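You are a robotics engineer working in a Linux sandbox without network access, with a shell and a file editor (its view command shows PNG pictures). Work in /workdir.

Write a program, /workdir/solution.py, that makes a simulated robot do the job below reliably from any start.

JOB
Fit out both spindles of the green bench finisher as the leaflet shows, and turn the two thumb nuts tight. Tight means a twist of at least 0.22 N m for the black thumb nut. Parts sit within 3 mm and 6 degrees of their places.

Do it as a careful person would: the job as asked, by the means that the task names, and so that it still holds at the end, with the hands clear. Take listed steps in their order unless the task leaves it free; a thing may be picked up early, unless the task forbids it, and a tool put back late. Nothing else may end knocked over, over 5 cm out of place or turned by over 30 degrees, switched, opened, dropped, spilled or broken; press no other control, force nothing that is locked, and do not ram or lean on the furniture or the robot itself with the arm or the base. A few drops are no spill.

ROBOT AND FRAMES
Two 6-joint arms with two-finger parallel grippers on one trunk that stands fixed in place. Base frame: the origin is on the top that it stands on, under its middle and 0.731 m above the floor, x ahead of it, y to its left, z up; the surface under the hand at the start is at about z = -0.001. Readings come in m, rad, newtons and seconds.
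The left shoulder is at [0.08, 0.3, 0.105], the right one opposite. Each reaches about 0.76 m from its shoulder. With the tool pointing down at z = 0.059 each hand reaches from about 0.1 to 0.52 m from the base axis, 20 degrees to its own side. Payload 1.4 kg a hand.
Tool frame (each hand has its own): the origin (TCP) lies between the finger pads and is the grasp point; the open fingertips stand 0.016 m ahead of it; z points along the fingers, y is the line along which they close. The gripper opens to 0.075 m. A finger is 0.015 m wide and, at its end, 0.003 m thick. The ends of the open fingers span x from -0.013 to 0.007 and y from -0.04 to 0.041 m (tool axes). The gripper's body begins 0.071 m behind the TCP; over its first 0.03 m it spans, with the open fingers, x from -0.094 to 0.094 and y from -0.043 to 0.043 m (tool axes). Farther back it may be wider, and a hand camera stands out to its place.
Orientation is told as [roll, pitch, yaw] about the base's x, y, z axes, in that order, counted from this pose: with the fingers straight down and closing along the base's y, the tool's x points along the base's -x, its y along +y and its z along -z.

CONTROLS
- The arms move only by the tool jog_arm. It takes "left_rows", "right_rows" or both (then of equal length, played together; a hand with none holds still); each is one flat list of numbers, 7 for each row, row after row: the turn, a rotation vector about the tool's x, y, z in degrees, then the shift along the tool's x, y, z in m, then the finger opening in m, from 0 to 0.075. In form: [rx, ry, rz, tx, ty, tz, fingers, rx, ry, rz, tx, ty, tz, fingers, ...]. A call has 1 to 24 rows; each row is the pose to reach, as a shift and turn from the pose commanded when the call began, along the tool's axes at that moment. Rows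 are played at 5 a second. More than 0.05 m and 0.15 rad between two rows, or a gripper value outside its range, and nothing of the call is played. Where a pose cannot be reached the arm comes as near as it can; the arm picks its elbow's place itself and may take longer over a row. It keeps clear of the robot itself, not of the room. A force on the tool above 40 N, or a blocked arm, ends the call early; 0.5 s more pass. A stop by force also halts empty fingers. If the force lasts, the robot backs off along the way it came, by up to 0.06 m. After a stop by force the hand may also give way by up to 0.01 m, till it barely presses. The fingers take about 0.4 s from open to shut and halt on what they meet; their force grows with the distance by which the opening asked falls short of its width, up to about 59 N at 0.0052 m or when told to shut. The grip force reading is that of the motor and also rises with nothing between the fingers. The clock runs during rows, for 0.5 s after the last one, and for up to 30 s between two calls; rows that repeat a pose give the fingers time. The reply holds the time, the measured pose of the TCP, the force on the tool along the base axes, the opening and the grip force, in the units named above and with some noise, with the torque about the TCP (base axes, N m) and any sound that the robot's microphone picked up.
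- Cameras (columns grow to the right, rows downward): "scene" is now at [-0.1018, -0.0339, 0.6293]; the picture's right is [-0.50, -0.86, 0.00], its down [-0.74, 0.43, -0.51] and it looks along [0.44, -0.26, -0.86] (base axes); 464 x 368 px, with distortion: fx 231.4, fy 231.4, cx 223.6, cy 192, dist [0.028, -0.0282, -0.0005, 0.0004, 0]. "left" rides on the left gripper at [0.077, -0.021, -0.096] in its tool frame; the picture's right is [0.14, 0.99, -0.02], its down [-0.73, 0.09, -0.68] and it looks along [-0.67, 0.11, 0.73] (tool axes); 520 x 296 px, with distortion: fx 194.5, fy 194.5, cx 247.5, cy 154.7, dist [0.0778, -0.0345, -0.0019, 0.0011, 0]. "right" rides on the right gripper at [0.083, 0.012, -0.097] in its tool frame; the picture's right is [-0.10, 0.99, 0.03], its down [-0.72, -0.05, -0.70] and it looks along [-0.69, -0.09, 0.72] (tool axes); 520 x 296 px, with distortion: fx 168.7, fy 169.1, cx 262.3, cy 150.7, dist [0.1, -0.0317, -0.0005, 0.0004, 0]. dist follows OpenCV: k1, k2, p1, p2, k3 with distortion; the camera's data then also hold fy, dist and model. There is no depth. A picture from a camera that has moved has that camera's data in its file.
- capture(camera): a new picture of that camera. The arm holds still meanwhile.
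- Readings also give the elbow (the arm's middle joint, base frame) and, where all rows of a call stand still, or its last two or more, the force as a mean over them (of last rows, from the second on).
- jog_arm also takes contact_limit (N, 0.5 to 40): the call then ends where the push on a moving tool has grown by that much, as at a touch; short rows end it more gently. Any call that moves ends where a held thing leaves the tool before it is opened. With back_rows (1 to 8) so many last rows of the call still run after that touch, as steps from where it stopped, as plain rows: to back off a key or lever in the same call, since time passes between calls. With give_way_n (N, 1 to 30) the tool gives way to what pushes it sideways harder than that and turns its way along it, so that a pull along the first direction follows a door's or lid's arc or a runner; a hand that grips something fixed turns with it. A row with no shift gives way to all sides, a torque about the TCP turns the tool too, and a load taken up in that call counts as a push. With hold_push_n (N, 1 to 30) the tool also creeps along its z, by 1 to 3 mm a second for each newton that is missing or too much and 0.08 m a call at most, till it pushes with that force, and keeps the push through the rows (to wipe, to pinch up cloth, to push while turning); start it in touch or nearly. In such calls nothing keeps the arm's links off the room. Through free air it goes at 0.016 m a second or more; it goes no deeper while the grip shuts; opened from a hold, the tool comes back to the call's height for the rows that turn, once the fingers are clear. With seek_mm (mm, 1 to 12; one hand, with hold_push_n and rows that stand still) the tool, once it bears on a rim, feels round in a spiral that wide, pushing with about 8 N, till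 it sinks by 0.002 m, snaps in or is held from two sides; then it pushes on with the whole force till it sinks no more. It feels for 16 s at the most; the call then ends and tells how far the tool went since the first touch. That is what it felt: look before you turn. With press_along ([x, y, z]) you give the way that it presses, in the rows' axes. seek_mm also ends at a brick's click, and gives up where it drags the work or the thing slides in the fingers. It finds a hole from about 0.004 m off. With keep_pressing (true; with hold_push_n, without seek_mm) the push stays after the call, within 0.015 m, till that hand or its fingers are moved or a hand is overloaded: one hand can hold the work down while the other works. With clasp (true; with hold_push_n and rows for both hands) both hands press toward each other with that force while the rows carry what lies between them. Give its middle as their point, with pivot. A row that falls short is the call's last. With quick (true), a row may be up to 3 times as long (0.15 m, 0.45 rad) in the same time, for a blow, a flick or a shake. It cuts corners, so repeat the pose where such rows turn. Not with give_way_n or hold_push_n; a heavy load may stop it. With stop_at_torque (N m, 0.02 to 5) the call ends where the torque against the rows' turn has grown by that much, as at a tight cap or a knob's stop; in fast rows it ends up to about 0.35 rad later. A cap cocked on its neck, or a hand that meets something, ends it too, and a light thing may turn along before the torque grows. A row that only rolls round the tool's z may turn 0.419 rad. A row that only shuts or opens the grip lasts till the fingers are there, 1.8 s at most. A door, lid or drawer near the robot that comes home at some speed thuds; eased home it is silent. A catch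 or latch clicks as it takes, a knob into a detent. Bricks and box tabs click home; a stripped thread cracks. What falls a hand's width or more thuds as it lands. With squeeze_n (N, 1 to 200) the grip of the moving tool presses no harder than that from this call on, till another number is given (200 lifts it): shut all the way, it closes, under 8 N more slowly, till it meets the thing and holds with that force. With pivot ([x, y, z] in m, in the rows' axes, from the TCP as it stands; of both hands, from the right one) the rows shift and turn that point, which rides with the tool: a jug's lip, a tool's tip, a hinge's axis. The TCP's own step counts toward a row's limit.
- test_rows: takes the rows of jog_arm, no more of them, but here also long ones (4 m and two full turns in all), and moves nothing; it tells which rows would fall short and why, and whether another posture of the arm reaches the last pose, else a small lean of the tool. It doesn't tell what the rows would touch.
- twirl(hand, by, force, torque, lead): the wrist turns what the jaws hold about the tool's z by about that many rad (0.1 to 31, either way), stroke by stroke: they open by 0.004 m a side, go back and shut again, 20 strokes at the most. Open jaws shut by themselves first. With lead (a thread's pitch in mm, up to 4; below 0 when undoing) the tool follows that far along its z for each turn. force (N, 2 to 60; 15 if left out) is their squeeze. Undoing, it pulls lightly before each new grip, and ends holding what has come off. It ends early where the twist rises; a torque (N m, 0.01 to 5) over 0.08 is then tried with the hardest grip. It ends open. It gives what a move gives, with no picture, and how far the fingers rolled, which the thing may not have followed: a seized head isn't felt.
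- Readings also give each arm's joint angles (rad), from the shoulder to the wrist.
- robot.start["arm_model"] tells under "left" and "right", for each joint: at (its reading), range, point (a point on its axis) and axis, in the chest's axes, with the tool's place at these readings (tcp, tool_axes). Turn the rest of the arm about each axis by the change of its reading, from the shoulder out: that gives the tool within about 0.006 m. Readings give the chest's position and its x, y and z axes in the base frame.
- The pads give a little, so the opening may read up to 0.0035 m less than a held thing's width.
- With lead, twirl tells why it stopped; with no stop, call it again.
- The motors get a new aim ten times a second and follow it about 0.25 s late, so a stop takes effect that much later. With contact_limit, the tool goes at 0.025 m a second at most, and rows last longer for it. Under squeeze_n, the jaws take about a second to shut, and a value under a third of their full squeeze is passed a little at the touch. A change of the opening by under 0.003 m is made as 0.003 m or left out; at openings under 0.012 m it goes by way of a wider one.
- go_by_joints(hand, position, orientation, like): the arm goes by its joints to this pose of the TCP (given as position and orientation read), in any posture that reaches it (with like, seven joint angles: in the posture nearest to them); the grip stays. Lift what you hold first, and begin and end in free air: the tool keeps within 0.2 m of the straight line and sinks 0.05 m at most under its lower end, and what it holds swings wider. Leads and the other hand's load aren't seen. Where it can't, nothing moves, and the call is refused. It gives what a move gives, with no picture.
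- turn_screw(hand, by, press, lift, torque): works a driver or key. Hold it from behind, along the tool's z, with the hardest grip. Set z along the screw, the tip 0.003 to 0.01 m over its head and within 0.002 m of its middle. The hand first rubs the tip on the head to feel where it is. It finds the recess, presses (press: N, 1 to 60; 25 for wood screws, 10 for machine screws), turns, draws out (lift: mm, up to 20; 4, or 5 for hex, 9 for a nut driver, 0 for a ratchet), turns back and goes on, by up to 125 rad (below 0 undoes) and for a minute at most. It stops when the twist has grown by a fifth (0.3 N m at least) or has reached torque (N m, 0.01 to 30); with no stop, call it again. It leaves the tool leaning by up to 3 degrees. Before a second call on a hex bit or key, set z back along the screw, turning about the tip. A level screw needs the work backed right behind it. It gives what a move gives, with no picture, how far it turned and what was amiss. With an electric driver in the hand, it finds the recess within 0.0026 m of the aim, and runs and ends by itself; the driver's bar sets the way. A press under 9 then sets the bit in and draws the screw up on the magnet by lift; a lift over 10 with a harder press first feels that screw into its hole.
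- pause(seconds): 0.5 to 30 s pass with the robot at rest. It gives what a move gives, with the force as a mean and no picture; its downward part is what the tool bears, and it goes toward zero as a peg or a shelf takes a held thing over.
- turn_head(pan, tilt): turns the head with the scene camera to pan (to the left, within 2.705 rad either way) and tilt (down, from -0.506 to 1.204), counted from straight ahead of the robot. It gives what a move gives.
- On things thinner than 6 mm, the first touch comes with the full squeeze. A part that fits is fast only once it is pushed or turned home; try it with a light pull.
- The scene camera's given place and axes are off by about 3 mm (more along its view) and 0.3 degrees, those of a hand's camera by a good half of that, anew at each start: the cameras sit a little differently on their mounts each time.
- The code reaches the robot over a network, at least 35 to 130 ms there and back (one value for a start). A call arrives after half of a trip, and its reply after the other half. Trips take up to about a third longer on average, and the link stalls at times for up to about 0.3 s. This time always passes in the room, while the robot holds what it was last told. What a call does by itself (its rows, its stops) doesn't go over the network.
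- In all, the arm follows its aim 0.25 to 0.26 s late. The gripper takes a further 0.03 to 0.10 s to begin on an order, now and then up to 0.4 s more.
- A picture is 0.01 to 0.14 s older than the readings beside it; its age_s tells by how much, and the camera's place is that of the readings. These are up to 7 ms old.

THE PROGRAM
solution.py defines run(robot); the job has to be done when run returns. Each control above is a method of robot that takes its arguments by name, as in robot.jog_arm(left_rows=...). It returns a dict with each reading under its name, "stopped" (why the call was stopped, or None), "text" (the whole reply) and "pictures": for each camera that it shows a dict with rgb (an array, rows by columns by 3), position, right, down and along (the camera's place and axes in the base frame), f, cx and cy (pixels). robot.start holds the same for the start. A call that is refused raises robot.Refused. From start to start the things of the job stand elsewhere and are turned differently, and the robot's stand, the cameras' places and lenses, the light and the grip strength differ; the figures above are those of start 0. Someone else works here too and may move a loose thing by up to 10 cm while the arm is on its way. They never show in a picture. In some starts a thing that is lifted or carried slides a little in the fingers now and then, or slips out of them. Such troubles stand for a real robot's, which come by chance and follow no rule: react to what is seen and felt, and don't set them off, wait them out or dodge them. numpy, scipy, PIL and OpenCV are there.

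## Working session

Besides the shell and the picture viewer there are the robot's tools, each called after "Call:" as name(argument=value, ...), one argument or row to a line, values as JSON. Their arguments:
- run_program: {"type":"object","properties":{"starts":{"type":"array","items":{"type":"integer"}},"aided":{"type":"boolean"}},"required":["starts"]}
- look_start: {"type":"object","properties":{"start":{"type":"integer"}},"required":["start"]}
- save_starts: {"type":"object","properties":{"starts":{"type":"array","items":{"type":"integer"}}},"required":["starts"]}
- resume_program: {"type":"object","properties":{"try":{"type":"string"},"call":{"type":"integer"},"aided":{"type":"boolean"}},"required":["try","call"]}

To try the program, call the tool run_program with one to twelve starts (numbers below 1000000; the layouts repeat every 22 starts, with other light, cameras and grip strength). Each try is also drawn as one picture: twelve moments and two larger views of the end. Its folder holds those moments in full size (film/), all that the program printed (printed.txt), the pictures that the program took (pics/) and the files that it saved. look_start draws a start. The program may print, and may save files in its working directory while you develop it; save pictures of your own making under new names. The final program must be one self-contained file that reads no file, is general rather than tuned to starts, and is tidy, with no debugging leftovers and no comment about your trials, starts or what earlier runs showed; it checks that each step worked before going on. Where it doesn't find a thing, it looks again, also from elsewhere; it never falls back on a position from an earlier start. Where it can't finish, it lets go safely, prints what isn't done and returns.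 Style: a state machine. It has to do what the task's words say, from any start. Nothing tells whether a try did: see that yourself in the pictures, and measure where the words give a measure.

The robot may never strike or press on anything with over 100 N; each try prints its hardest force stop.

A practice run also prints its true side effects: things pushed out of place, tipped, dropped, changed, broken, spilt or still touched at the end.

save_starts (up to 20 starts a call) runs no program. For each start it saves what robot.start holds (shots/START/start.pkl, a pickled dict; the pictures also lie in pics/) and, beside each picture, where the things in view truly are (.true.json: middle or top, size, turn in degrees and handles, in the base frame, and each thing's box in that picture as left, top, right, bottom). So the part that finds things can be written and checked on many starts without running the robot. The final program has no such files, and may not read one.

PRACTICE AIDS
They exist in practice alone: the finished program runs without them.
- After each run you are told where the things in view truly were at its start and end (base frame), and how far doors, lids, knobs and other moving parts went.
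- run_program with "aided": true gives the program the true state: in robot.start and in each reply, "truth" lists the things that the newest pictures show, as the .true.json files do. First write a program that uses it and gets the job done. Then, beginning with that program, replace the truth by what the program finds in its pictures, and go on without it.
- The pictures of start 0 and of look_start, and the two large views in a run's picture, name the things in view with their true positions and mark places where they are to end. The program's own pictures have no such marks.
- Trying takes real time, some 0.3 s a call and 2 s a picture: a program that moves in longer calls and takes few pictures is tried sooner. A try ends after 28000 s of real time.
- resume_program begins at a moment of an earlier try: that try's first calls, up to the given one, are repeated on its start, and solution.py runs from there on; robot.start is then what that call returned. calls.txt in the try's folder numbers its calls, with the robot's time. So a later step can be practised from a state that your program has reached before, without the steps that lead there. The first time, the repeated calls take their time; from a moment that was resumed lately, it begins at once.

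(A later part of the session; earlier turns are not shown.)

Call:
run_program(
  starts=[3011,3012,3013,3014,3015,3016,3017,3018],
  aided=true,
)

```text
start 3011: the program ran to its end; ended at 5246 s after 4424 calls; force stops 0; side effects: fn iron05 is still touched; picture: runs/036_start3011/film.png
truly, at the start (base frame, m): steel flange middle [0.261, -0.125, -0.002], turned 119.0 degrees; red sanding drum middle [0.295, -0.218, 0.01], turned 117.0 degrees; blue spacer middle [0.525, 0.045, 0.001], turned -128.0 degrees; yellow sanding drum middle [0.252, -0.413, 0.007], turned 170.0 degrees; blue spacer middle [0.38, -0.005, 0.001], turned 13.0 degrees; brass burnishing disc middle [0.342, -0.532, 0.001], turned 22.0 degrees; steel flange middle [0.606, 0.01, -0.002], turned 94.0 degrees; steel flange middle [0.568, -0.487, -0.002], turned 63.0 degrees; black round brush middle [0.363, -0.432, 0.012], turned -18.0 degrees; white felt mop middle [0.182, -0.102, 0.003], turned -71.0 degrees; blue spacer middle [0.143, -0.016, 0.001], turned 1.0 degrees; brown round brush middle [0.275, -0.326, 0.012], turned -74.0 degrees; black thumb nut middle [0.182, -0.297, 0.002], turned -160.0 degrees; black thumb nut middle [0.18, -0.499, 0.002], turned -67.0 degrees; pink buckle strap middle [0.463, 0.267, 0.023], turned 1.0 degrees; pink heel cup middle [0.456, 0.347, 0.018], turned 1.0 degrees
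truly, at the end (base frame, m): red sanding drum middle [0.389, -0.168, 0.081], turned 112.0 degrees; blue spacer middle [0.389, -0.169, 0.151], turned -103.0 degrees; yellow sanding drum middle [0.389, -0.169, 0.128], turned -27.0 degrees; blue spacer middle [0.39, -0.169, 0.106], turned -6.0 degrees; brass burnishing disc middle [0.396, -0.161, 0.22], turned -133.0 degrees; steel flange middle [0.606, 0.01, -0.002], turned 94.0 degrees; steel flange middle [0.568, -0.487, -0.002], turned 63.0 degrees; black round brush middle [0.392, -0.32, 0.083], turned -2.0 degrees; white felt mop middle [0.392, -0.319, 0.113], turned -120.0 degrees; blue spacer middle [0.39, -0.318, 0.187], turned -129.0 degrees; brown round brush middle [0.398, -0.326, 0.213], turned -27.0 degrees; black thumb nut middle [0.182, -0.297, 0.002], turned -160.0 degrees; right black outsole middle [0.287, 0.383, 0.011], turned -1.0 degrees; finisher leaflet middle [0.62, -0.241, 0.117], turned -89.0 degrees; right cork midsole middle [0.319, 0.278, 0.0], turned 9.0 degrees; pink heel cup middle [0.456, 0.347, 0.018], turned 1.0 degrees
left; 5; None; DROP spacer z34; !296 pick: right arm was dropping; DROP spacer z80; !318 pick: right arm was dropping; DROP spacer z71; !384 pick: right arm was dropping; DROP brown brush z245; !639 thread: right arm was dropping; !666 pick: brown brush is not in the fingers; !1051 thread: brown brush does not go onto its spindle; !1441 thread: brown brush does not go onto its spindle; !1789 thread: brown brush does not go onto its spindle; !1800 pick: brown brush does not lie where it seemed to; !2173 thread: brown brush does not go onto its spindle; !2543 thread: brown brush does not go onto its spindle; !2557 pick: brown brush does not lie where it seemed to; !2912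 thread: brown brush does not go onto its spindle; !3377 thread: brass disc does not go onto its spindle; !3731 thread: brass disc does not go onto its spindle; !4077 thread: brass disc does not go onto its spindle; !4424 thread: brass disc does not go onto its spindle; Traceback (most recent call last):
  File "solution.py", line 1970, in drive
    try: state=state()
               ~~~~~^^
  File "solution.py", line 1747, in thread
    raise Trouble(f"the {kind.name} does not go onto its spindle")
<run_path>.Trouble: the brass disc does not go onto its spindle

start 3012: the simulator could not run this start; take another

start 3013: the program ran to its end; ended at 991 s after 588 calls; force stops 0; side effects: none; picture: runs/036_start3013/film.png
truly, at the start (base frame, m): steel flange middle [0.525, -0.029, 0.003], turned 66.0 degrees; red sanding drum middle [0.167, -0.32, 0.015], turned 171.0 degrees; blue spacer middle [0.294, -0.195, 0.006], turned 127.0 degrees; yellow sanding drum middle [0.221, -0.209, 0.013], turned 91.0 degrees; brass burnishing disc middle [0.298, -0.261, 0.007], turned -142.0 degrees; steel flange middle [0.323, -0.093, 0.003], turned 106.0 degrees; steel flange middle [0.233, -0.372, 0.003], turned 102.0 degrees; black round brush middle [0.308, -0.432, 0.017], turned 10.0 degrees; white felt mop middle [0.328, -0.524, 0.009], turned -94.0 degrees; blue spacer middle [0.138, -0.548, 0.006], turned 145.0 degrees; brown round brush middle [0.436, -0.555, 0.017], turned -125.0 degrees; steel flange middle [0.299, -0.609, 0.003], turned -88.0 degrees; black thumb nut middle [0.47, -0.069, 0.008], turned -154.0 degrees; black thumb nut middle [0.61, -0.578, 0.008], turned 98.0 degrees; pink heel cup middle [0.458,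 0.283, 0.022], turned 5.0 degrees; pink buckle strap middle [0.47, 0.205, 0.027], turned 5.0 degrees
truly, at the end (base frame, m): steel flange middle [0.525, -0.029, 0.003], turned 66.0 degrees; red sanding drum middle [0.425, -0.232, 0.088], turned 4.0 degrees; blue spacer middle [0.437, -0.387, 0.139], turned 137.0 degrees; yellow sanding drum middle [0.425, -0.232, 0.136], turned 103.0 degrees; blue spacer middle [0.53, -0.311, 0.01], turned 40.0 degrees; brass burnishing disc middle [0.298, -0.261, 0.007], turned -142.0 degrees; steel flange middle [0.425, -0.233, 0.066], turned 112.0 degrees; black round brush middle [0.437, -0.387, 0.09], turned 32.0 degrees; white felt mop middle [0.437, -0.387, 0.12], turned -59.0 degrees; blue spacer middle [0.425, -0.233, 0.113], turned -115.0 degrees; brown round brush middle [0.437, -0.387, 0.167], turned -100.0 degrees; steel flange middle [0.299, -0.609, 0.003], turned -88.0 degrees; black thumb nut middle [0.47, -0.069, 0.008], turned -154.0 degrees; black thumb nut middle [0.61, -0.578, 0.008], turned 98.0 degrees; right black outsole middle [0.241, 0.301, 0.016], turned 10.0 degrees; right cork midsole middle [0.323, 0.184, 0.004], turned 3.0 degrees
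left; 6; None; DROP red drum z38; !163 pick: right arm was dropping; DROP spacer z235; !273 thread: right arm was dropping; DROP spacer z86; !285 pick: right arm was dropping; DROP spacer z89; !428 pick: right arm was dropping; !440 choose: spacer is out of reach; !453 choose: spacer is out of reach

start 3014: the program ran to its end; ended at 1609 s after 875 calls; force stops 0; side effects: none; picture: runs/036_start3014/film.png
truly, at the start (base frame, m): steel flange middle [0.498, -0.37, 0.004], turned 95.0 degrees; red sanding drum middle [0.245, -0.323, 0.015], turned 104.0 degrees; blue spacer middle [0.192, -0.134, 0.007], turned -72.0 degrees; yellow sanding drum middle [0.089, -0.099, 0.013], turned -36.0 degrees; blue spacer middle [0.146, 0.035, 0.007], turned 27.0 degrees; brass burnishing disc middle [0.363, -0.06, 0.007], turned 92.0 degrees; steel flange middle [0.452, 0.06, 0.004], turned -140.0 degrees; steel flange middle [0.32, 0.051, 0.004], turned 81.0 degrees; black round brush middle [0.293, -0.204, 0.017], turned -32.0 degrees; white felt mop middle [0.508, -0.001, 0.009], turned -24.0 degrees; blue spacer middle [0.508, -0.546, 0.007], turned 109.0 degrees; brown round brush middle [0.263, -0.504, 0.017], turned -115.0 degrees; steel flange middle [0.483, -0.429, 0.004], turned 96.0 degrees; black thumb nut middle [0.226, -0.015, 0.008], turned -64.0 degrees; black thumb nut middle [0.393, -0.458, 0.008], turned 162.0 degrees; pink buckle strap middle [0.438, 0.248, 0.032], turned 4.0 degrees
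truly, at the end (base frame, m): steel flange middle [0.402, -0.336, 0.173], turned 128.0 degrees; red sanding drum middle [0.391, -0.198, 0.081], turned 131.0 degrees; blue spacer middle [0.392, -0.198, 0.103], turned 32.0 degrees; yellow sanding drum middle [0.391, -0.198, 0.124], turned 96.0 degrees; blue spacer middle [0.402, -0.337, 0.127], turned -69.0 degrees; brass burnishing disc middle [0.391, -0.197, 0.16], turned -126.0 degrees; steel flange middle [0.391, -0.197, 0.173], turned 179.0 degrees; steel flange middle [0.402, -0.337, 0.06], turned -40.0 degrees; black round brush middle [0.402, -0.337, 0.083], turned 43.0 degrees; white felt mop middle [0.402, -0.337, 0.11], turned 153.0 degrees; blue spacer middle [0.391, -0.198, 0.145], turned 106.0 degrees; brown round brush middle [0.402, -0.336, 0.151], turned -71.0 degrees; black thumb nut middle [0.402, -0.337, 0.187], turned -104.0 degrees; black thumb nut middle [0.391, -0.198, 0.186], turned -120.0 degrees; right black outsole middle [0.262, 0.334, 0.019], turned 1.0 degrees; right cork midsole middle [0.279, 0.228, 0.006], turned 4.0 degrees
left; 0; None; DROP flange z65; !47 pick: right arm was dropping; !62 pick: right arm was stopped in row 6 (right hand): the held thing left t; !75 pick: flange is not in the fingers; DROP mop z67; !222 pick: right arm was dropping; DROP spacer z195; !301 thread: right arm was dropping; DROP yellow drum z36; !351 pick: right arm was dropping

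start 3015: the program ran to its end; ended at 1701 s after 988 calls; force stops 0; side effects: none; picture: runs/036_start3015/film.png
truly, at the start (base frame, m): steel flange middle [0.277, -0.009, -0.005], turned -19.0 degrees; red sanding drum middle [0.281, -0.443, 0.006], turned 119.0 degrees; blue spacer middle [0.28, 0.107, -0.002], turned 28.0 degrees; yellow sanding drum middle [0.222, -0.092, 0.004], turned -156.0 degrees; blue spacer middle [0.271, -0.152, -0.002], turned -49.0 degrees; brass burnishing disc middle [0.48, -0.381, -0.002], turned 25.0 degrees; steel flange middle [0.543, 0.044, -0.005], turned -10.0 degrees; black round brush middle [0.409, -0.004, 0.008], turned -161.0 degrees; white felt mop middle [0.396, 0.122, 0.0], turned -50.0 degrees; blue spacer middle [0.143, 0.098, -0.002], turned -37.0 degrees; brown round brush middle [0.269, -0.345, 0.008], turned -83.0 degrees; steel flange middle [0.463, -0.27, -0.005], turned 132.0 degrees; black thumb nut middle [0.149, -0.287, -0.001], turned -4.0 degrees; black thumb nut middle [0.449, -0.079, -0.001], turned -122.0 degrees; pink buckle strap middle [0.424, 0.295, 0.019], turned 5.0 degrees; pink heel cup middle [0.413, 0.371, 0.014], turned 5.0 degrees
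truly, at the end (base frame, m): steel flange middle [0.381, -0.151, 0.05], turned -40.0 degrees; red sanding drum middle [0.381, -0.151, 0.07], turned 76.0 degrees; blue spacer middle [0.381, -0.151, 0.133], turned 0.0 degrees; yellow sanding drum middle [0.38, -0.151, 0.113], turned 108.0 degrees; blue spacer middle [0.392, -0.287, 0.115], turned -75.0 degrees; brass burnishing disc middle [0.381, -0.151, 0.148], turned -69.0 degrees; steel flange middle [0.381, -0.151, 0.16], turned -79.0 degrees; steel flange middle [0.392, -0.287, 0.161], turned 56.0 degrees; black round brush middle [0.392, -0.287, 0.072], turned -71.0 degrees; white felt mop middle [0.392, -0.287, 0.099], turned -111.0 degrees; blue spacer middle [0.381, -0.151, 0.093], turned 136.0 degrees; brown round brush middle [0.393, -0.287, 0.14], turned -51.0 degrees; black thumb nut middle [0.381, -0.151, 0.174], turned 17.0 degrees; black thumb nut middle [0.392, -0.287, 0.175], turned 50.0 degrees; right black outsole middle [0.257, 0.373, 0.009], turned 5.0 degrees; right cork midsole middle [0.265, 0.275, -0.002], turned 5.0 degrees
left; 0; None; DROP spacer z66; !248 pick: right arm was dropping; DROP yellow drum z45; !345 pick: right arm was dropping; DROP yellow drum z177; !383 carry: right arm was dropping; DROP spacer z79; !473 pick: right arm was dropping

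start 3016: the program ran to its end; ended at 658 s after 375 calls; force stops 0; side effects: none; picture: runs/036_start3016/film.png
truly, at the start (base frame, m): steel flange middle [0.231, -0.221, 0.004], turned 104.0 degrees; red sanding drum middle [0.202, -0.052, 0.015], turned -54.0 degrees; blue spacer middle [0.463, 0.099, 0.007], turned 80.0 degrees; yellow sanding drum middle [0.321, -0.034, 0.013], turned -79.0 degrees; blue spacer middle [0.155, -0.509, 0.007], turned -125.0 degrees; brass burnishing disc middle [0.389, 0.027, 0.007], turned 48.0 degrees; steel flange middle [0.426, -0.185, 0.004], turned 173.0 degrees; steel flange middle [0.117, -0.448, 0.004], turned -61.0 degrees; black round brush middle [0.18, -0.275, 0.017], turned -55.0 degrees; white felt mop middle [0.213, 0.074, 0.009], turned 163.0 degrees; blue spacer middle [0.456, -0.47, 0.007], turned -129.0 degrees; brown round brush middle [0.348, -0.377, 0.017], turned 66.0 degrees; black thumb nut middle [0.092, -0.152, 0.008], turned 62.0 degrees; black thumb nut middle [0.305, 0.016, 0.008], turned -171.0 degrees; pink buckle strap middle [0.382, 0.307, 0.032], turned 4.0 degrees; pink flower strap middle [0.39, 0.211, 0.026], turned 4.0 degrees
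truly, at the end (base frame, m): steel flange middle [0.231, -0.221, 0.004], turned 104.0 degrees; red sanding drum middle [0.336, -0.139, 0.081], turned -17.0 degrees; blue spacer middle [0.463, 0.099, 0.007], turned 80.0 degrees; yellow sanding drum middle [0.321, -0.034, 0.013], turned -79.0 degrees; blue spacer middle [0.155, -0.509, 0.007], turned -125.0 degrees; brass burnishing disc middle [0.389, 0.027, 0.007], turned 48.0 degrees; black round brush middle [0.347, -0.277, 0.083], turned -109.0 degrees; white felt mop middle [0.359, -0.197, 0.057], turned 83.0 degrees; blue spacer middle [0.456, -0.47, 0.007], turned -129.0 degrees; brown round brush middle [0.348, -0.377, 0.017], turned 66.0 degrees; black thumb nut middle [0.092, -0.152, 0.008], turned 62.0 degrees; black thumb nut middle [0.305, 0.016, 0.008], turned -171.0 degrees; right black outsole middle [0.224, 0.403, 0.018], turned 8.0 degrees; right cork midsole middle [0.261, 0.284, 0.006], turned 28.0 degrees; pink buckle strap middle [0.382, 0.307, 0.032], turned 4.0 degrees; pink heel cup middle [0.37, 0.395, 0.027], turned 4.0 degrees
left; 11; None; DROP black brush z104; !130 pick: right arm was dropping; DROP mop z65; !226 pick: right arm was dropping; DROP mop z236; !242 carry: right arm was dropping

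start 3017: the program ran to its end; ended at 1788 s after 1009 calls; force stops 0; side effects: none; picture: runs/036_start3017/film.png
truly, at the start (base frame, m): steel flange middle [0.542, -0.074, -0.002], turned 123.0 degrees; red sanding drum middle [0.296, -0.157, 0.01], turned -130.0 degrees; blue spacer middle [0.174, -0.243, 0.001], turned -34.0 degrees; yellow sanding drum middle [0.32, -0.27, 0.008], turned 36.0 degrees; blue spacer middle [0.403, 0.002, 0.001], turned -178.0 degrees; brass burnishing disc middle [0.381, -0.091, 0.001], turned -158.0 degrees; steel flange middle [0.486, -0.187, -0.002], turned 46.0 degrees; steel flange middle [0.251, -0.211, -0.002], turned -163.0 degrees; black round brush middle [0.292, -0.435, 0.012], turned 50.0 degrees; white felt mop middle [0.279, -0.605, 0.004], turned -50.0 degrees; blue spacer middle [0.518, -0.5, 0.001], turned -63.0 degrees; brown round brush middle [0.379, -0.596, 0.012], turned -104.0 degrees; steel flange middle [0.511, -0.613, -0.002], turned -77.0 degrees; black thumb nut middle [0.181, -0.095, 0.003], turned 74.0 degrees; black thumb nut middle [0.142, -0.428, 0.003], turned -58.0 degrees; pink heel cup middle [0.432, 0.249, 0.018], turned 5.0 degrees
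truly, at the end (base frame, m): steel flange middle [0.414, -0.423, 0.183], turned -104.0 degrees; red sanding drum middle [0.401, -0.271, 0.082], turned 5.0 degrees; blue spacer middle [0.401, -0.271, 0.106], turned 110.0 degrees; yellow sanding drum middle [0.4, -0.271, 0.129], turned 5.0 degrees; blue spacer middle [0.414, -0.422, 0.132], turned 117.0 degrees; brass burnishing disc middle [0.401, -0.272, 0.168], turned -83.0 degrees; black round brush middle [0.414, -0.422, 0.084], turned 69.0 degrees; white felt mop middle [0.414, -0.423, 0.113], turned -16.0 degrees; blue spacer middle [0.401, -0.272, 0.152], turned -57.0 degrees; brown round brush middle [0.414, -0.423, 0.158], turned -135.0 degrees; steel flange middle [0.401, -0.272, 0.182], turned 0.0 degrees; black thumb nut middle [0.401, -0.271, 0.196], turned -158.0 degrees; black thumb nut middle [0.414, -0.423, 0.197], turned 57.0 degrees; right black outsole middle [0.24, 0.24, 0.01], turned 19.0 degrees; pink heel cup middle [0.432, 0.249, 0.018], turned 5.0 degrees; right cork midsole middle [0.285, 0.147, 0.0], turned 5.0 degrees
left; 0; None; DROP red drum z89; !175 pick: right arm was dropping; DROP spacer z54; !270 pick: right arm was dropping; DROP spacer z68; !308 pick: right arm was dropping; DROP yellow drum z81; !395 pick: right arm was dropping; !485 carry: right arm was stopped in row 8 (right hand): the held thing left t; !612 set_down: right arm was stopped in row 9 (right hand): the held thing left t

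start 3018: the program ran to its end; ended at 1630 s after 916 calls; force stops 0; side effects: none; picture: runs/036_start3018/film.png
truly, at the start (base frame, m): steel flange middle [0.181, -0.233, 0.002], turned -155.0 degrees; red sanding drum middle [0.384, -0.101, 0.013], turned 71.0 degrees; blue spacer middle [0.593, -0.027, 0.005], turned -51.0 degrees; yellow sanding drum middle [0.392, -0.011, 0.011], turned 73.0 degrees; blue spacer middle [0.294, -0.061, 0.005], turned -165.0 degrees; brass burnishing disc middle [0.523, -0.032, 0.005], turned -166.0 degrees; steel flange middle [0.474, -0.106, 0.002], turned -78.0 degrees; steel flange middle [0.284, -0.595, 0.002], turned 86.0 degrees; black round brush middle [0.438, -0.53, 0.014], turned 60.0 degrees; white felt mop middle [0.136, -0.56, 0.007], turned 48.0 degrees; blue spacer middle [0.63, -0.576, 0.005], turned 180.0 degrees; brown round brush middle [0.226, -0.344, 0.014], turned -71.0 degrees; steel flange middle [0.22, -0.459, 0.002], turned -115.0 degrees; black thumb nut middle [0.273, -0.166, 0.006], turned 96.0 degrees; black thumb nut middle [0.389, -0.61, 0.006], turned -160.0 degrees; pink heel cup middle [0.48, 0.296, 0.024], turned 1.0 degrees
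truly, at the end (base frame, m): red sanding drum middle [0.414, -0.234, 0.077], turned 108.0 degrees; blue spacer middle [0.416, -0.37, 0.121], turned 20.0 degrees; yellow sanding drum middle [0.414, -0.234, 0.119], turned -44.0 degrees; blue spacer middle [0.414, -0.234, 0.099], turned -162.0 degrees; brass burnishing disc middle [0.413, -0.234, 0.154], turned 117.0 degrees; steel flange middle [0.413, -0.234, 0.166], turned -88.0 degrees; black round brush middle [0.416, -0.37, 0.079], turned 85.0 degrees; white felt mop middle [0.416, -0.37, 0.105], turned 118.0 degrees; blue spacer middle [0.414, -0.234, 0.139], turned 60.0 degrees; brown round brush middle [0.415, -0.37, 0.145], turned -87.0 degrees; steel flange middle [0.416, -0.37, 0.167], turned -97.0 degrees; black thumb nut middle [0.414, -0.234, 0.179], turned -171.0 degrees; black thumb nut middle [0.416, -0.37, 0.18], turned 23.0 degrees; right black outsole middle [0.285, 0.305, 0.015], turned -5.0 degrees; right cork midsole middle [0.327, 0.199, 0.004], turned 1.0 degrees; pink heel cup middle [0.48, 0.296, 0.024], turned 1.0 degrees
left; 0; None; DROP flange z143; !58 carry: right arm was dropping; DROP spacer z59; !302 pick: right arm was dropping; DROP spacer z52; !472 pick: right arm was dropping; DROP flange z216; !575 thread: right arm was dropping
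```

```bash
cd /workdir; ls; wc -l src/*.py; cat mk.sh; ls runs | tail -20
```

```text
__pycache__
dev
mk.sh
pics
runs
seen.png
shots
solution.py
src
src_029
src_old
start0
v
   308 src/a_geometry.py
   212 src/b_parts.py
   378 src/c_bench.py
   306 src/d_arm.py
   714 src/e_job.py
  1918 total
#!/bin/sh
cd /workdir; if [ -n "$1" ]; then cat src/*.py dev/harness.py dev/$1.py > solution.py; else cat src/*.py | grep -v '^ *DEBUG(' > solution.py; fi; python -m py_compile solution.py
033_start3008
034_start3002
034_start3004
034_start3005
034_start3007
034_start3008
034_start3009
035_start3002
035_start3004
035_start3005
035_start3007
035_start3009
035_start3010
036_start3011
036_start3013
036_start3014
036_start3015
036_start3016
036_start3017
036_start3018
```

```bash
cd /workdir; cat src/e_job.py
```

```text
# ---------------------------------------------------------------- planning grasps

APPROACH = np.array([0.0, 0.012, 0.025, 0.04, 0.055, 0.07])
ALL_LEANS = np.arange(-0.65, 0.91, 0.05)
TOPPLING_BANK = 0.95


class Grasp(namedtuple("Grasp", "merit room arm part lean turn way opening direct", defaults=[False])):
    """`way` points from the part to where the hand comes from; `room` is the least gap to other things on that way.

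    A `direct` grasp takes the part to its spindle, any other to a better place on the table.
    """

    def offsets(self, distances):
        """Shifts along the way; from under a toppling part the fingers first draw back level."""
        level = np.minimum(distances, 0.025 if self.part.bank else 0.0)
        return np.multiply.outer(distances, self.way) - np.multiply.outer(level, self.way * UP)


def pinch(lean):
    """The point between the fingertips, in tool axes, through which a held part's axis runs."""
    return np.multiply.outer(lean, [0.006, 0.0, 0.0]) + [0.0005, 0.0, 0.012]


def pinch_depth(kind, scale):
    """How far under a part's top the fingertips hold it."""
    return min(kind.wall * scale - 0.0058, 0.5 * kind.wall * scale)


class Strategist:
    """Decides which part to take, how to hold it, and where to leave it on the way."""

    def __init__(self, bench, arms, planner):
        self.bench, self.arms, self.planner = bench, arms, planner
        self.fitter = arms["right"]
        self.tried = []

    def grasp_path(self, grasp, top, distances):
        """Joint angles at these distances along the grasp's way from a part whose top lies at `top`."""
        point = top - UP * pinch_depth(grasp.part.kind, self.bench.scale)
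        return grasp.arm.reach(pinch(grasp.lean), point + grasp.offsets(distances), grasp.turn)

    def plan_grasp(self, arm, part, leans, obstacles=None, roll=0.0):
        """The best grasp of a part with one of these leans, with the wrist rolled near to `roll` if there is a choice."""
        obstacles = obstacles or self.planner.obstacles(arm, [part])
        heading, lean, slant = lattice(part.headings, leans, [0, 1]).reshape(-1, 3).T
        turn, top = attitude(heading, lean, part.bank), self.bench.top(part)
        way = np.where(slant[:, None] + part.bank, -turn[..., 2], UP)
        opening = min(WIDE, 2 * part.kind.grip * self.bench.scale + 0.013)
        q = self.grasp_path(Grasp(0, 0, arm, part, lean, turn, way, opening), top, APPROACH)
        cost = 0.0004 * (np.abs(q[0, :, 4]) + np.abs(q[0, :, 5] - roll)) + 0.006 * np.abs(lean - lean.clip(-0.4, 0.5))
        for tried in self.tried:
            if tried.part is part and tried.arm is arm:
                cost += 0.006 * np.exp(-np.sum((turn - tried.turn) ** 2, axis=(1, 2)) / 0.3)
        easy = (arm.chain.slack(q) > 0.05) & (q[..., ELBOW] > 0.2) & (part.bank * q[..., SHOULDER] > -0.4)
        good = np.flatnonzero(easy.all(axis=0) & (lean > slant - 0.7))
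        if not len(good):
            return Grasp(-1.0, -1.0, arm, part, *[None] * 4)
        room = self.planner.clearance(arm, q[0, good], obstacles, opening)
        good = good[np.argsort(cost[good] - np.minimum(room, 0.02))[:60]]
        room = self.planner.clearance(arm, q[:, good].reshape(-1, 6), obstacles, opening).reshape(len(q), -1)
        least = room.min(axis=0)
        merit = np.minimum(least, 0.008) + 0.2 * np.minimum(least, 0.02) + 0.05 * room.mean(axis=0) - cost[good]
        best = good[merit.argmax()]
        return Grasp(merit.max(), least[merit.argmax()], arm, part, lean[best], turn[best], way[best], opening)

    def plan_shift(self, part, depth=2):
        """The grasp with which to move a part to a better place, or first another part that is in its way."""
        grasp = self.plan_grasp(self.fitter, part, ALL_LEANS)
        if grasp.room < 0.005 or grasp.lean > 0.72:
            grasp = max(grasp, self.plan_grasp(self.arms["left"], part, ALL_LEANS), key=lambda g: g.merit)
        if grasp.room > 0.005 or not depth:
            return grasp
        arm, bench, planner = grasp.arm, self.bench, self.planner
        free = self.plan_grasp(arm, part, ALL_LEANS, planner.obstacles(arm, [part, *bench.parts]))
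        if free.room < grasp.room + 0.001:
            return grasp
        path = self.grasp_path(free, bench.top(part), APPROACH)
        blocker = min((other for other in bench.loose() if other is not part), key=lambda other: planner.clearance(
            arm, path, bench.shape(other.kind, bench.top(other)), free.opening).min())
        return max(grasp, self.plan_shift(blocker, depth - 1), key=lambda g: g.merit)

    def plan_fetch(self, parts, side):
        """The grasp that takes one of these like parts straight to a spindle, or else a shift that prepares for it."""
        lean, roll = self.carrying_pose(parts[0].kind, side)
        grasp = max((self.plan_grasp(self.fitter, part, [lean], roll=roll) for part in parts), key=lambda g: g.merit)
        if grasp.room > 0.005 and grasp.merit > 0.002:
            return grasp._replace(direct=True)
        return max(map(self.plan_shift, parts), key=lambda g: g.merit)

    def hemmed_in(self):
        """The parts behind the finisher that are harder to get at once the spindles are full."""
        bench, arm, found = self.bench, self.fitter, []
        now = self.planner.obstacles(arm, bench.parts)
        later = now + [post for side in (0, 1) for post in bench.stack(side, [k for k, s in STEPS if s == side])]
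        for part in bench.loose():
            if part.pose[0] > bench.finisher.pose[0]:
                room = self.plan_grasp(arm, part, ALL_LEANS[::2], later).room
                if room < 0.006 and self.plan_grasp(arm, part, ALL_LEANS[::2], now).room > room + 0.001:
                    found.append(part)
        return found

    def free_spot(self, arm, held):
        """The grasp with which this arm can leave its load on its face, where the fitting arm can take it for a spindle."""
        bench, on_rim = self.bench, isinstance(held, Fallen)
        kind = held.flat if on_rim else held.kind
        places = lattice(np.arange(0.12, 0.46, 0.015), np.arange(-0.62, 0.16, 0.015), [bench.table]).reshape(-1, 3)
        room = np.min([obstacle.distance(places) for obstacle in self.planner.obstacles(self.fitter)], axis=0) - kind.radius
        room = np.minimum(room, bench.rack.distance(places) - 0.09)
        merit = np.minimum(room, 0.05) - 0.02 * norm(places - arm.pose()[0], axis=1)
        merit -= 0.3 * np.maximum(np.abs(norm((places - self.fitter.chain.base)[:, :2], axis=1) - 0.3) - 0.1, 0)
        carrying = min(self.carrying_pose(kind, side)[0] for side in {side for wanted, side in STEPS if wanted == kind})
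        spots = []
        for place in places[np.argsort(-merit + (room < 0.012))[:60:3]]:
            part = Part(place)
            part.vote([(kind, place, 2.0)])
            grasp = (self.plan_grasp(arm, Fallen(kind, place, bank=TOPPLING_BANK), [0.0]) if on_rim
                     else self.plan_grasp(arm, part, [arm.load.lean]))
            later = self.plan_grasp(self.fitter, part, [carrying])
            spots.append((min(grasp.room - 0.01 * on_rim, later.room - 0.004), grasp))
            if spots[-1][0] > 0.006:
                break
        grasp = max(spots, key=lambda spot: spot[0])[1]
        if grasp.room < -0.005:
            raise Trouble(f"there is no free place for the {kind.name}")
        return grasp

    def work_heights(self, kind, side):
        """The highest, middle and lowest height of the fingertips over the spindle's tip while they put a part on."""
        bench = self.bench
        below = kind.height * bench.scale - pinch_depth(kind, bench.scale)
        return np.linspace(HOVER + below, max(bench.seat(side)[2] - bench.spindle(side)[2] + below, -0.12), 3)

    def spindle_turn(self, kind, side, lean):
        """The tool's best axes for putting a part on a spindle, their margin, and the wrist's roll."""
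        arm, planner = self.fitter, self.planner
        turns = attitude(np.arange(0, 2 * np.pi, 0.05), lean)
        q = arm.reach(pinch(lean), self.bench.spindle(side) + UP * self.work_heights(kind, side)[:, None, None], turns)
        slack = arm.chain.slack(q).min(axis=0)
        good = slack >= min(slack.max(), 0.03)
        room = planner.clearance(arm, q[:, good].reshape(-1, 6), planner.obstacles(arm, but_side=side), WIDE)
        margin = np.minimum(8 * room.reshape(3, -1).min(axis=0), slack[good])
        return turns[good][margin.argmax()], margin.max(), q[0, good][margin.argmax(), 5]

    def carrying_pose(self, kind, side):
        """The least backward lean at which the wrist can lift a part over a spindle, and the wrist's roll there."""
        for lean in np.arange(-0.38, -0.66, -0.03):
            _, margin, roll = self.spindle_turn(kind, side, lean)
            if margin > 0.06:
                break
        return lean, roll


# ---------------------------------------------------------------- the job

# Views for the survey, in the terms of Chain.posture, with the azimuth counted from the finisher's.
TOURS = {"right": ((-0.5, 0.22, 0.25, -2.5, -0.65), (0.2, 0.21, 0.24, -2.5, -0.65), (0.9, 0.25, 0.25, -2.4, -0.6),
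                   (0.65, 0.42, 0.25, -2.2, -0.6), (0.15, 0.41, 0.265, -2.2, -0.65), (-0.25, 0.41, 0.265, -2.2, -0.65),
                   (0.0, 0.2, 0.22, 0.0, 0.35), (0.7, 0.3, 0.15, 1.2, 0.1), (0.6, 0.42, 0.25, 2.2, -0.6),
                   (-0.1, 0.4, 0.265, 2.2, -0.65), (-0.55, 0.41, 0.25, 2.2, -0.6), (-0.7, 0.24, 0.2, 2.3, -0.5)),
         "left": ((-0.1, 0.3, 0.25, 2.3, -0.6), (0.2, 0.4, 0.25, 2.2, -0.6), (0.1, 0.36, 0.17, 0.0, 0.2),
                  (-0.1, 0.36, 0.25, -2.3, -0.6), (0.35, 0.42, 0.25, -2.2, -0.6))}

SEARCHED = lattice(np.arange(0.02, 0.69, 0.025), np.arange(-0.74, 0.3, 0.025), [0.01]).reshape(-1, 3)

HOVER = 0.014
NUT_LEAN, NUT_PITCH = 0.55, 0.002
TIGHT = 0.42  # N m beyond the joints' friction: nearly twice what is asked, as the reading is rough


class Job:
    """The state machine: each state is a method that returns the next state, or None at the end."""

    def __init__(self, robot):
        self.robot = robot
        self.arms = {hand: Arm(robot, hand) for hand in ("right", "left")}
        self.arm = self.arms["right"]
        self.bench = Bench({"scene": Mast(), **{hand: arm.rig for hand, arm in self.arms.items()}})
        self.planner = Planner(self.bench, self.arms)
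        self.strategist = Strategist(self.bench, self.arms, self.planner)
        self.grasp = self.turn = self.tip = self.viewpoint = self.slack_nut = None
        self.to_shift, self.leads, self.way_out, self.spindle_errors = [], [], [], defaultdict(list)
        self.felt_on = self.nut_started = False
        self.suspicion = np.full(len(SEARCHED), 0.01)
        self.nut_height = 0.012
        self.searches = self.troubles = self.picks = 0

    def run(self):
        state = self.prepare
        while state:
            try:
                state = state()
            except (Trouble, ValueError, self.robot.Refused) as trouble:
                state = self.react(state, trouble)

    @property
    def steps_left(self):
        return STEPS[sum(map(len, self.bench.stacks)):]

    @property
    def missing(self):
        return Counter(kind for kind, _ in self.steps_left) - Counter(part.kind for part in self.bench.loose())

    # -------- looking round

    def look(self, camera, opening=None):
        view = View(camera, self.robot.capture(camera=camera)["pictures"][camera])
        view.state = self.bench.rigs[camera].state(view, self.arm.sense)
        self.bench.place(view)
        for arm in self.arms.values():
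            position, turn = arm.pose()
            for cloud in gripper_clouds(opening or arm.width):
                view.cover(position + cloud @ turn.T)
            if camera == "scene":
                joints = arm.chain.skeleton(arm.q)[0]
                for ends in zip(joints, joints[1:]):
                    view.cover(np.linspace(*ends, 8)[:, None] + 0.035 * lattice(*[[-1, 1]] * 3).reshape(-1, 3))
        return view

    def prepare(self):
        """Draws both hands back, clear of all that may stand on the table, and finds the finisher."""
        bench = self.bench
        for arm in self.arms.values():
            arm.lift(0.25)
            arm.follow(np.linspace(arm.q, arm.rest, 10))
        for pan in (-0.45, -0.1, -0.8):
            self.robot.turn_head(pan=pan, tilt=0.95)
            bench.views.append(self.look("scene"))
            if bench.find_finisher():
                break
        else:
            raise Trouble("the finisher is not in sight")
        behind_arm = self.arm.chain.base[1] + 0.06 - bench.finisher.pose[1]
        if behind_arm > 0:
            for azimuth, height, lean in ((-1.3, 0.26, 0.5), (-1.45, 0.12, 0.0)):
                self.arm.follow(np.linspace(self.arm.q, self.arm.chain.posture([azimuth, 0.17, height, 0, lean, 0]), 10))
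                bench.views.append(self.look("scene"))
            bench.find_finisher()
        for view in bench.views:
            bench.absorb(view)
        bench.find_surroundings()
        return self.survey

    def survey(self):
        """Looks at the bench from all round, which also tells the errors of the arm's readings."""
        arm, bench, planner = self.arm, self.bench, self.planner
        for azimuth, distance, *rest in TOURS[arm.hand]:
            options = arm.chain.posture([[0.8 * arm.azimuth(bench.finisher.pose) + azimuth + 0.06 * k,
                                          distance - 0.008 * k, *rest, 0] for k in range(7)])
            good = (planner.clearance(arm, options, planner.obstacles(arm)) > 0.027) & (arm.chain.slack(options) > 0.03)
            if good.any():
                planner.travel(arm, options[good.argmax()])
                bench.absorb(self.look(arm.hand), doubt=0.07)
        if arm is self.strategist.fitter:
            bench.find_finisher()
            bench.find_surroundings()
            bench.review()
            bench.find_surroundings()
            self.to_shift = self.strategist.hemmed_in()
        arm.surveyed = True
        return self.choose

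    def lose(self, place):
        """Lets the search for a missing part begin round the place where it was last."""
        self.suspicion = np.maximum(0.5 * self.suspicion, 0.01) + np.exp(-(norm((SEARCHED - place)[:, :2], axis=1) / 0.11) ** 2)
        self.searches = 0

    def outlooks(self, points):
        """Free postures of the arm, its camera's place in each, and how well the points show from there (0 to 1)."""
        arm, bench, planner = self.arm, self.bench, self.planner
        places = lattice(np.arange(-1.4, 1.5, 0.15), [0.2, 0.28, 0.36, 0.42, 0.48]).reshape(-1, 2)
        options = arm.chain.posture([[*place, height, way * heading, lean, 0] for place in places for way in (-1, 1)
                                     for height, heading, lean in ((0.26, 2.2, -0.65), (0.16, 2.2, -0.4), (0.14, 1.4, -0.1))])
< truncated lines 274-417 >
..., isinstance(part, Fallen)
        self.strategist.tried.append(grasp)
        self.planner.travel(arm, at(APPROACH[-1]), min(WIDE, grasp.opening + 2 * max(grasp.room, 0)))
        top = top if on_rim else self.spot(part)
        room = self.planner.clearance(arm, at(APPROACH), self.planner.obstacles(arm, [part]), grasp.opening).min()
        if part.kind != kind or room < min(grasp.room, 0.005) - 0.007:
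            return self.choose
        self.way_out, near = at(APPROACH), kind.wall + 0.01
        spare = np.clip(room - 0.0065, 0, 0.02 if on_rim else 0.008 if kind.grip == kind.radius else 0)
        arm.follow(at(np.linspace(APPROACH[-1], near, 5)), grasp.opening + spare)
        arm.settle(at(near))
        arm.follow(at(np.linspace(near, 0.0, 5)))
        arm.settle(at(0.0), tries=5 if on_rim else 2)
        arm.grip(0.0, squeeze_n=kind.squeeze)
        position, turn = arm.pose()
        arm.load = Load(kind, (top - position) @ turn * [1, 0, 1], unit(UP @ turn * [1, 0, 1]))
        DEBUG("  grip", arm.width * 1e3, 2 * kind.grip * self.bench.scale * 1e3, (position - arm.rig.pose(at(0.0))[0]) * 1e3)
        part.present = False
        self.check_grip()
        self.leads = []
        self.back_out()
        self.check_grip()
        return self.carry if grasp.direct else self.set_down

    def set_down(self):
        """Leaves the load at a free place. One that is held by its faces topples there, and is then looked for."""
        arm, load = self.arm, self.arm.load
        grasp = self.strategist.free_spot(arm, self.grasp.part)
        top, depth = self.bench.top(grasp.part), pinch_depth(load.kind, self.bench.scale)

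        def at(distances):
            return arm.reach(load.top - load.axis * depth, top - UP * depth + grasp.offsets(distances), grasp.turn)

        self.planner.travel(arm, at(APPROACH[-1]))
        self.check_grip()
        self.way_out = at(APPROACH)
        arm.follow(at([0.055, 0.04, 0.028, 0.018, 0.01, 0.005, 0.001]))
        arm.settle(at(0.001), tries=2)
        self.check_grip()
        self.let_go()
        if isinstance(grasp.part, Fallen):
            self.lose(top)
        else:
            self.bench.parts.append(grasp.part)
        self.back_out()
        return self.choose

    # -------- putting a part on its spindle

    def inspect_load(self):
        """Measures where the held part lies in the hand, which holds it level."""
        arm = self.arm
        view, (position, turn) = self.look(arm.hand), arm.pose()
        view.free[:] = 1
        top, score = find_close(view, arm.place_of(arm.load.top), arm.load.kind, self.bench.scale, 0.01,
                                np.arange(-0.01, 0.0061, 0.002))
        DEBUG("  load", score, arm.load.top * 1e3, (top - position) @ turn * 1e3, overlay(self, view, top, [(top, arm.load.kind.face * self.bench.scale)], arm.load.kind.name, 45, 2))
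        if score > 0.3:
            arm.load = arm.load._replace(top=(top - position) @ turn)

    def mouth(self):
        """The lower end of the held part's hole, in tool axes."""
        load = self.arm.load
        return load.top - load.axis * load.kind.height * self.bench.scale

    def over_tip(self, heights):
        return self.arm.reach(self.mouth(), self.tip + np.multiply.outer(heights, UP), self.turn)

    def depth(self):
        return self.tip[2] - self.arm.place_of(self.mouth())[2]

    def lower(self, depth, pace):
        """Lowers the held part along the spindle; tells whether it followed."""
        self.arm.follow(self.over_tip(-np.r_[self.depth():depth:pace, depth]))
        self.check_grip()
        return self.depth() > depth - 0.007

    def held_sideways(self):
        """Whether the spindle keeps the held part from following the hand to the sides."""
        arm, gone = self.arm, []
        middle, turn = arm.place_of(self.mouth()) + UP * 0.001, arm.pose()[1]
        for way in spokes(3):
            arm.follow(arm.reach(self.mouth(), middle + np.outer([0.004, 0.008], way), turn))
            gone.append((arm.place_of(self.mouth()) - middle) @ way)
        arm.follow([arm.reach(self.mouth(), middle, turn)])
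        DEBUG("   sideways", np.array(gone) * 1e3)
        return np.mean(gone) < 0.0045

    def carry(self):
        arm, (kind, side) = self.arm, self.steps_left[0]
        self.turn, _, roll = self.strategist.spindle_turn(kind, side, arm.load.lean)
        errors = self.spindle_errors[side, roll > 0][-3:]
        self.tip = self.bench.spindle(side) + np.sum(errors, axis=0) / (len(errors) + 0.5)
        self.viewpoint, self.felt_on = self.over_tip(HOVER), False
        self.planner.travel(arm, self.viewpoint)
        self.check_grip()
        return self.thread

    def thread(self):
        """Dips the part onto the spindle's tip, each time where the hole most likely is, until it goes on."""
        arm, (kind, side) = self.arm, self.steps_left[0]
        places = self.tip + lattice(*[np.arange(-0.009, 0.0091, 0.0002)] * 2, [0.0])
        odds = (1 + (norm(places - self.tip, axis=2) / 0.0025) ** 2) ** -2.5
        touches = []
        for attempt in range(45):
            if attempt % 5 == 0:
                self.inspect_load()
            target = places.reshape(-1, 3)[ndimage.gaussian_filter(odds, 3).argmax()].copy()
            if touches:
                target[2] = np.median(touches[-5:])
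            else:
                arm.settle(self.over_tip(0.007))
            arm.take_aim(self.mouth(), target)
            self.tip = np.array([*arm.place_of(self.mouth(), arm.landing(self.mouth(), target[2]))[:2], self.tip[2]])
            self.way_out = self.over_tip(np.r_[-0.16:HOVER:0.015, HOVER])
            arm.dip(self.mouth(), target[2] - 0.008)
            self.check_grip()
            reached = arm.place_of(self.mouth())
            DEBUG("   try", *((p - self.bench.spindle(side)) * 1e3 for p in (target, self.tip, reached)), (arm.aim - arm.q)[1] * 1e3, TRUE(self, kind))
            if reached[2] < target[2] - 0.0035 and (self.held_sideways() if kind == NUT else self.lower(0.019, 0.003)):
                self.felt_on = True
                return self.slide_down
            for missed in (self.tip, reached):
                odds *= 1 - 0.65 * np.exp(-(norm((places - missed)[..., :2], axis=2) / 0.0011) ** 4)
            touches.append(reached[2])
            arm.dip(self.mouth(), reached[2] + 0.007)
        raise Trouble(f"the {kind.name} does not go onto its spindle")

    def slide_down(self):
        """Takes the part down to its seat. Where it binds, the hand tilts it this way and that, or lets it slide alone."""
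        kind, side = self.steps_left[0]
        deepest = self.depth() + 0.005 if kind == NUT else np.ptp(self.strategist.work_heights(kind, side)) - HOVER
        tilts = [Rotation.from_rotvec(way * 0.07 * unit(self.turn[:, axis] * [1, 1, 0])).as_matrix() @ self.turn
                 for axis in (1, 0) for way in (1, -1)]
        while tilts:
            depth = min(deepest, self.depth() + 0.03)
            if not self.lower(depth, 0.005 if depth < 0.05 else 0.01) and self.depth() < depth - 0.012:
                DEBUG("   stuck", depth * 1e3, self.depth() * 1e3, TRUE(self, kind))
                self.turn = tilts.pop(0)
            elif depth == deepest:
                break
        self.let_go()
        self.back_out()
        return self.verify

    def verify(self):
        """Looks down the spindle. Two signs of three tell that the part is on it: its feel, its outline, its colour."""
        bench, (kind, side) = self.bench, self.steps_left[0]
        self.planner.travel(self.arm, self.viewpoint)
        view = self.look(self.arm.hand)
        bench.note_table_tone(view)
        top = bench.spindle(side) + UP * 0.011 if kind == NUT else bench.seat(side) + UP * kind.height * bench.scale
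        seen, score = find_close(view, top, kind, bench.scale, 0.006, [0.0])
        misfit = min(tone_misfit(face_tone(view, seen, kind, bench.scale) + [shade, 0, 0], kind.top) for shade in (0, 0.25))
        DEBUG("   on", score, misfit, (seen - top) * 1e3, keep('on', view, side, list(bench.stacks[side]), self.tip, top, bench.scale))
        if sum([self.felt_on, score > 0.33, misfit < 3]) < 2:
            self.lose(top)
            raise Trouble(f"the {kind.name} is not on its spindle")
        if score > 0.45:
            self.spindle_errors[side, self.viewpoint[5] > 0].append(seen - top)
        bench.stacks[side].append(kind)
        if kind == NUT:
            self.slack_nut, self.nut_height, self.nut_started = side, 0.012, False
        return self.choose

    # -------- turning a nut tight

    def at_nut(self, headings, heights=0.0):
        """Joint angles with the fingertips round the slack nut's knob, the hand turned about the spindle."""
        arm, bench = self.arm, self.bench
        knob = bench.seat(self.slack_nut) + UP * (self.nut_height - NUT.height * bench.scale)
        return arm.reach(pinch(NUT_LEAN), knob + np.multiply.outer(heights, UP), attitude(arm.azimuth(knob) + headings, NUT_LEAN))

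    def widest_stroke(self):
        """The headings, in the order of a tightening stroke, through which the hand can turn about the nut."""
        arm, planner, headings = self.arm, self.planner, np.linspace(1.2, -1.2, 19)
        q = self.at_nut(headings)
        room = planner.clearance(arm, q, planner.obstacles(arm, but_side=self.slack_nut), 0.05)
        runs, count = ndimage.label((arm.chain.slack(q) > 0.07) & (room > 0.008))
        if not count:
            raise Trouble("no room to turn the thumb nut")
        return headings[runs == 1 + np.bincount(runs)[1:].argmax()]

    def grip_nut(self, squeeze):
        """Shuts the fingers on the nut's knob; if they meet the wider flange under it, the next grip is set higher."""
        self.arm.grip(0.0, squeeze_n=squeeze)
        excess = self.arm.width - 2 * NUT.grip * self.bench.scale
        if abs(excess) > 0.0055:
            if excess < -0.015 and not self.nut_started:
                self.lose(self.bench.spindle(self.slack_nut))
                self.bench.stacks[self.slack_nut].pop()
                self.slack_nut = None
            raise Trouble("the thumb nut is not between the fingers")
        self.nut_started = True
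        if excess > 0.001:
            self.nut_height = min(self.nut_height + 0.002, 0.018)

    def run_nut_down(self):
        """Turns the nut stroke by stroke, in a grip that slips long before the thread could strip, till it is seated."""
        arm, stroke = self.arm, self.widest_stroke()
        opening, middle = 2 * NUT.grip * self.bench.scale + 0.014, np.median(stroke)
        self.planner.travel(arm, self.at_nut(middle, 0.04), opening)
        self.way_out = self.at_nut(middle, [0.01, 0.025, 0.04])
        arm.follow([*self.at_nut(middle, [0.03, 0.02, 0.01]), *self.at_nut(stroke[stroke >= middle][::-1])])
        twists = []
        for _ in range(int(75 / np.ptp(stroke))):
            arm.settle(self.at_nut(stroke[0]), 0.003)
            self.grip_nut(18)
            path = self.at_nut(stroke, (stroke - stroke[0]) * NUT_PITCH / (2 * np.pi))
            aims, width = arm.leading(path), arm.width
            stopped = arm.play(aims[:3]) or arm.play(aims[2:], stop_at_torque=0.2) or arm.width < width - 0.003
            twists.append(arm.twist)
            DEBUG("   stroke", arm.twist * 100, arm.width * 1e3, TRUE(self, NUT), stopped or None)
            arm.grip(opening)
            if stopped or twists[-1] > min(np.median(twists) + 0.13, 0.35):
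                arm.renew_aim()
                here = stroke[norm(path - arm.q, axis=1).argmin()]
                arm.follow(self.at_nut(np.linspace(here, min(middle + 0.5, stroke[0]), 12)))
                return self.tighten
            arm.follow(self.at_nut(stroke[::-1]))
        raise Trouble("the thumb nut does not come to its seat")

    def tighten(self):
        """Turns the seated nut on in small steps, in a hard grip, until the twist is well above what is asked."""
        arm, stroke = self.arm, self.widest_stroke()
        opening, heading = arm.opening, min(np.median(stroke) + 0.5, stroke[0])
        idle = []
        for heading in heading - np.array([0.15, 0.2, 0.25]):
            arm.follow(self.at_nut(np.array([heading + 0.025, heading])))
            idle.append(arm.twist)
        self.grip_nut(50)
        lead, tight = arm.aim - self.at_nut(heading), False
        for heading in np.arange(heading - 0.035, max(heading - 0.9, stroke[-1]), -0.035):
            before = arm.twist
            arm.command([self.at_nut(heading) + lead] * 2)
            tight = (before + arm.twist) / 2 - np.mean(idle) > TIGHT
            DEBUG("   tighten", arm.twist * 100, np.mean(idle) * 100, TRUE(self, NUT))
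            if tight:
                break
        arm.play([self.at_nut(heading + 0.04) + lead])
        arm.grip(opening)
        self.way_out = self.at_nut(heading, [0.01, 0.025, 0.04])
        if tight:
            self.slack_nut = None
        self.back_out()
        return self.choose

    # -------- the end, and what goes wrong

    def finish(self):
        self.planner.travel(self.arm, self.arm.rest, WIDE)
        print("Both spindles are fitted out and both thumb nuts are tight.")

    def react(self, state, trouble):
        print(f"Trouble in {state.__name__}: {trouble}")
        self.troubles += 1
        if state == self.leave:
            return None
        if self.troubles > 30 or not self.bench.rack:
            return self.give_up(trouble)
        return self.recover_at_spindle if state in (self.thread, self.slide_down) else self.recover

    def recover(self):
        """Frees the hand, and lets the search begin where a part has left it."""
        arm = self.arm
        if arm.load:
            arm.grip(arm.opening)
            if not self.holds():
                self.lose(arm.pose()[0])
                self.let_go()
        elif arm.opening == 0:
            arm.grip(max(0.05, arm.width + 0.013))
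        arm.renew_aim()
        self.back_out()
        return self.set_down if arm.load else self.choose if arm.surveyed else self.survey

    def recover_at_spindle(self):
        """A part that has left the hand over its spindle may have fallen onto it."""
        self.recover()
        return self.set_down if self.arm.load else self.verify

    def give_up(self, reason):
        undone = [f"the {kind.name} on the {SIDES[side]} spindle" for kind, side in self.steps_left]
        if self.slack_nut is not None:
            undone.insert(0, f"tightening the {SIDES[self.slack_nut]} thumb nut")
        print(f"Stopped, as {reason}. Not done: {', '.join(undone) or 'drawing the hand back'}.")
        return self.leave

    def leave(self):
        """Lays down what the hand holds and draws it back."""
        if self.bench.rack:
            if self.recover() == self.set_down:
                self.set_down()
            self.planner.travel(self.arm, self.arm.rest)


def run(robot):
    Job(robot).run()
```

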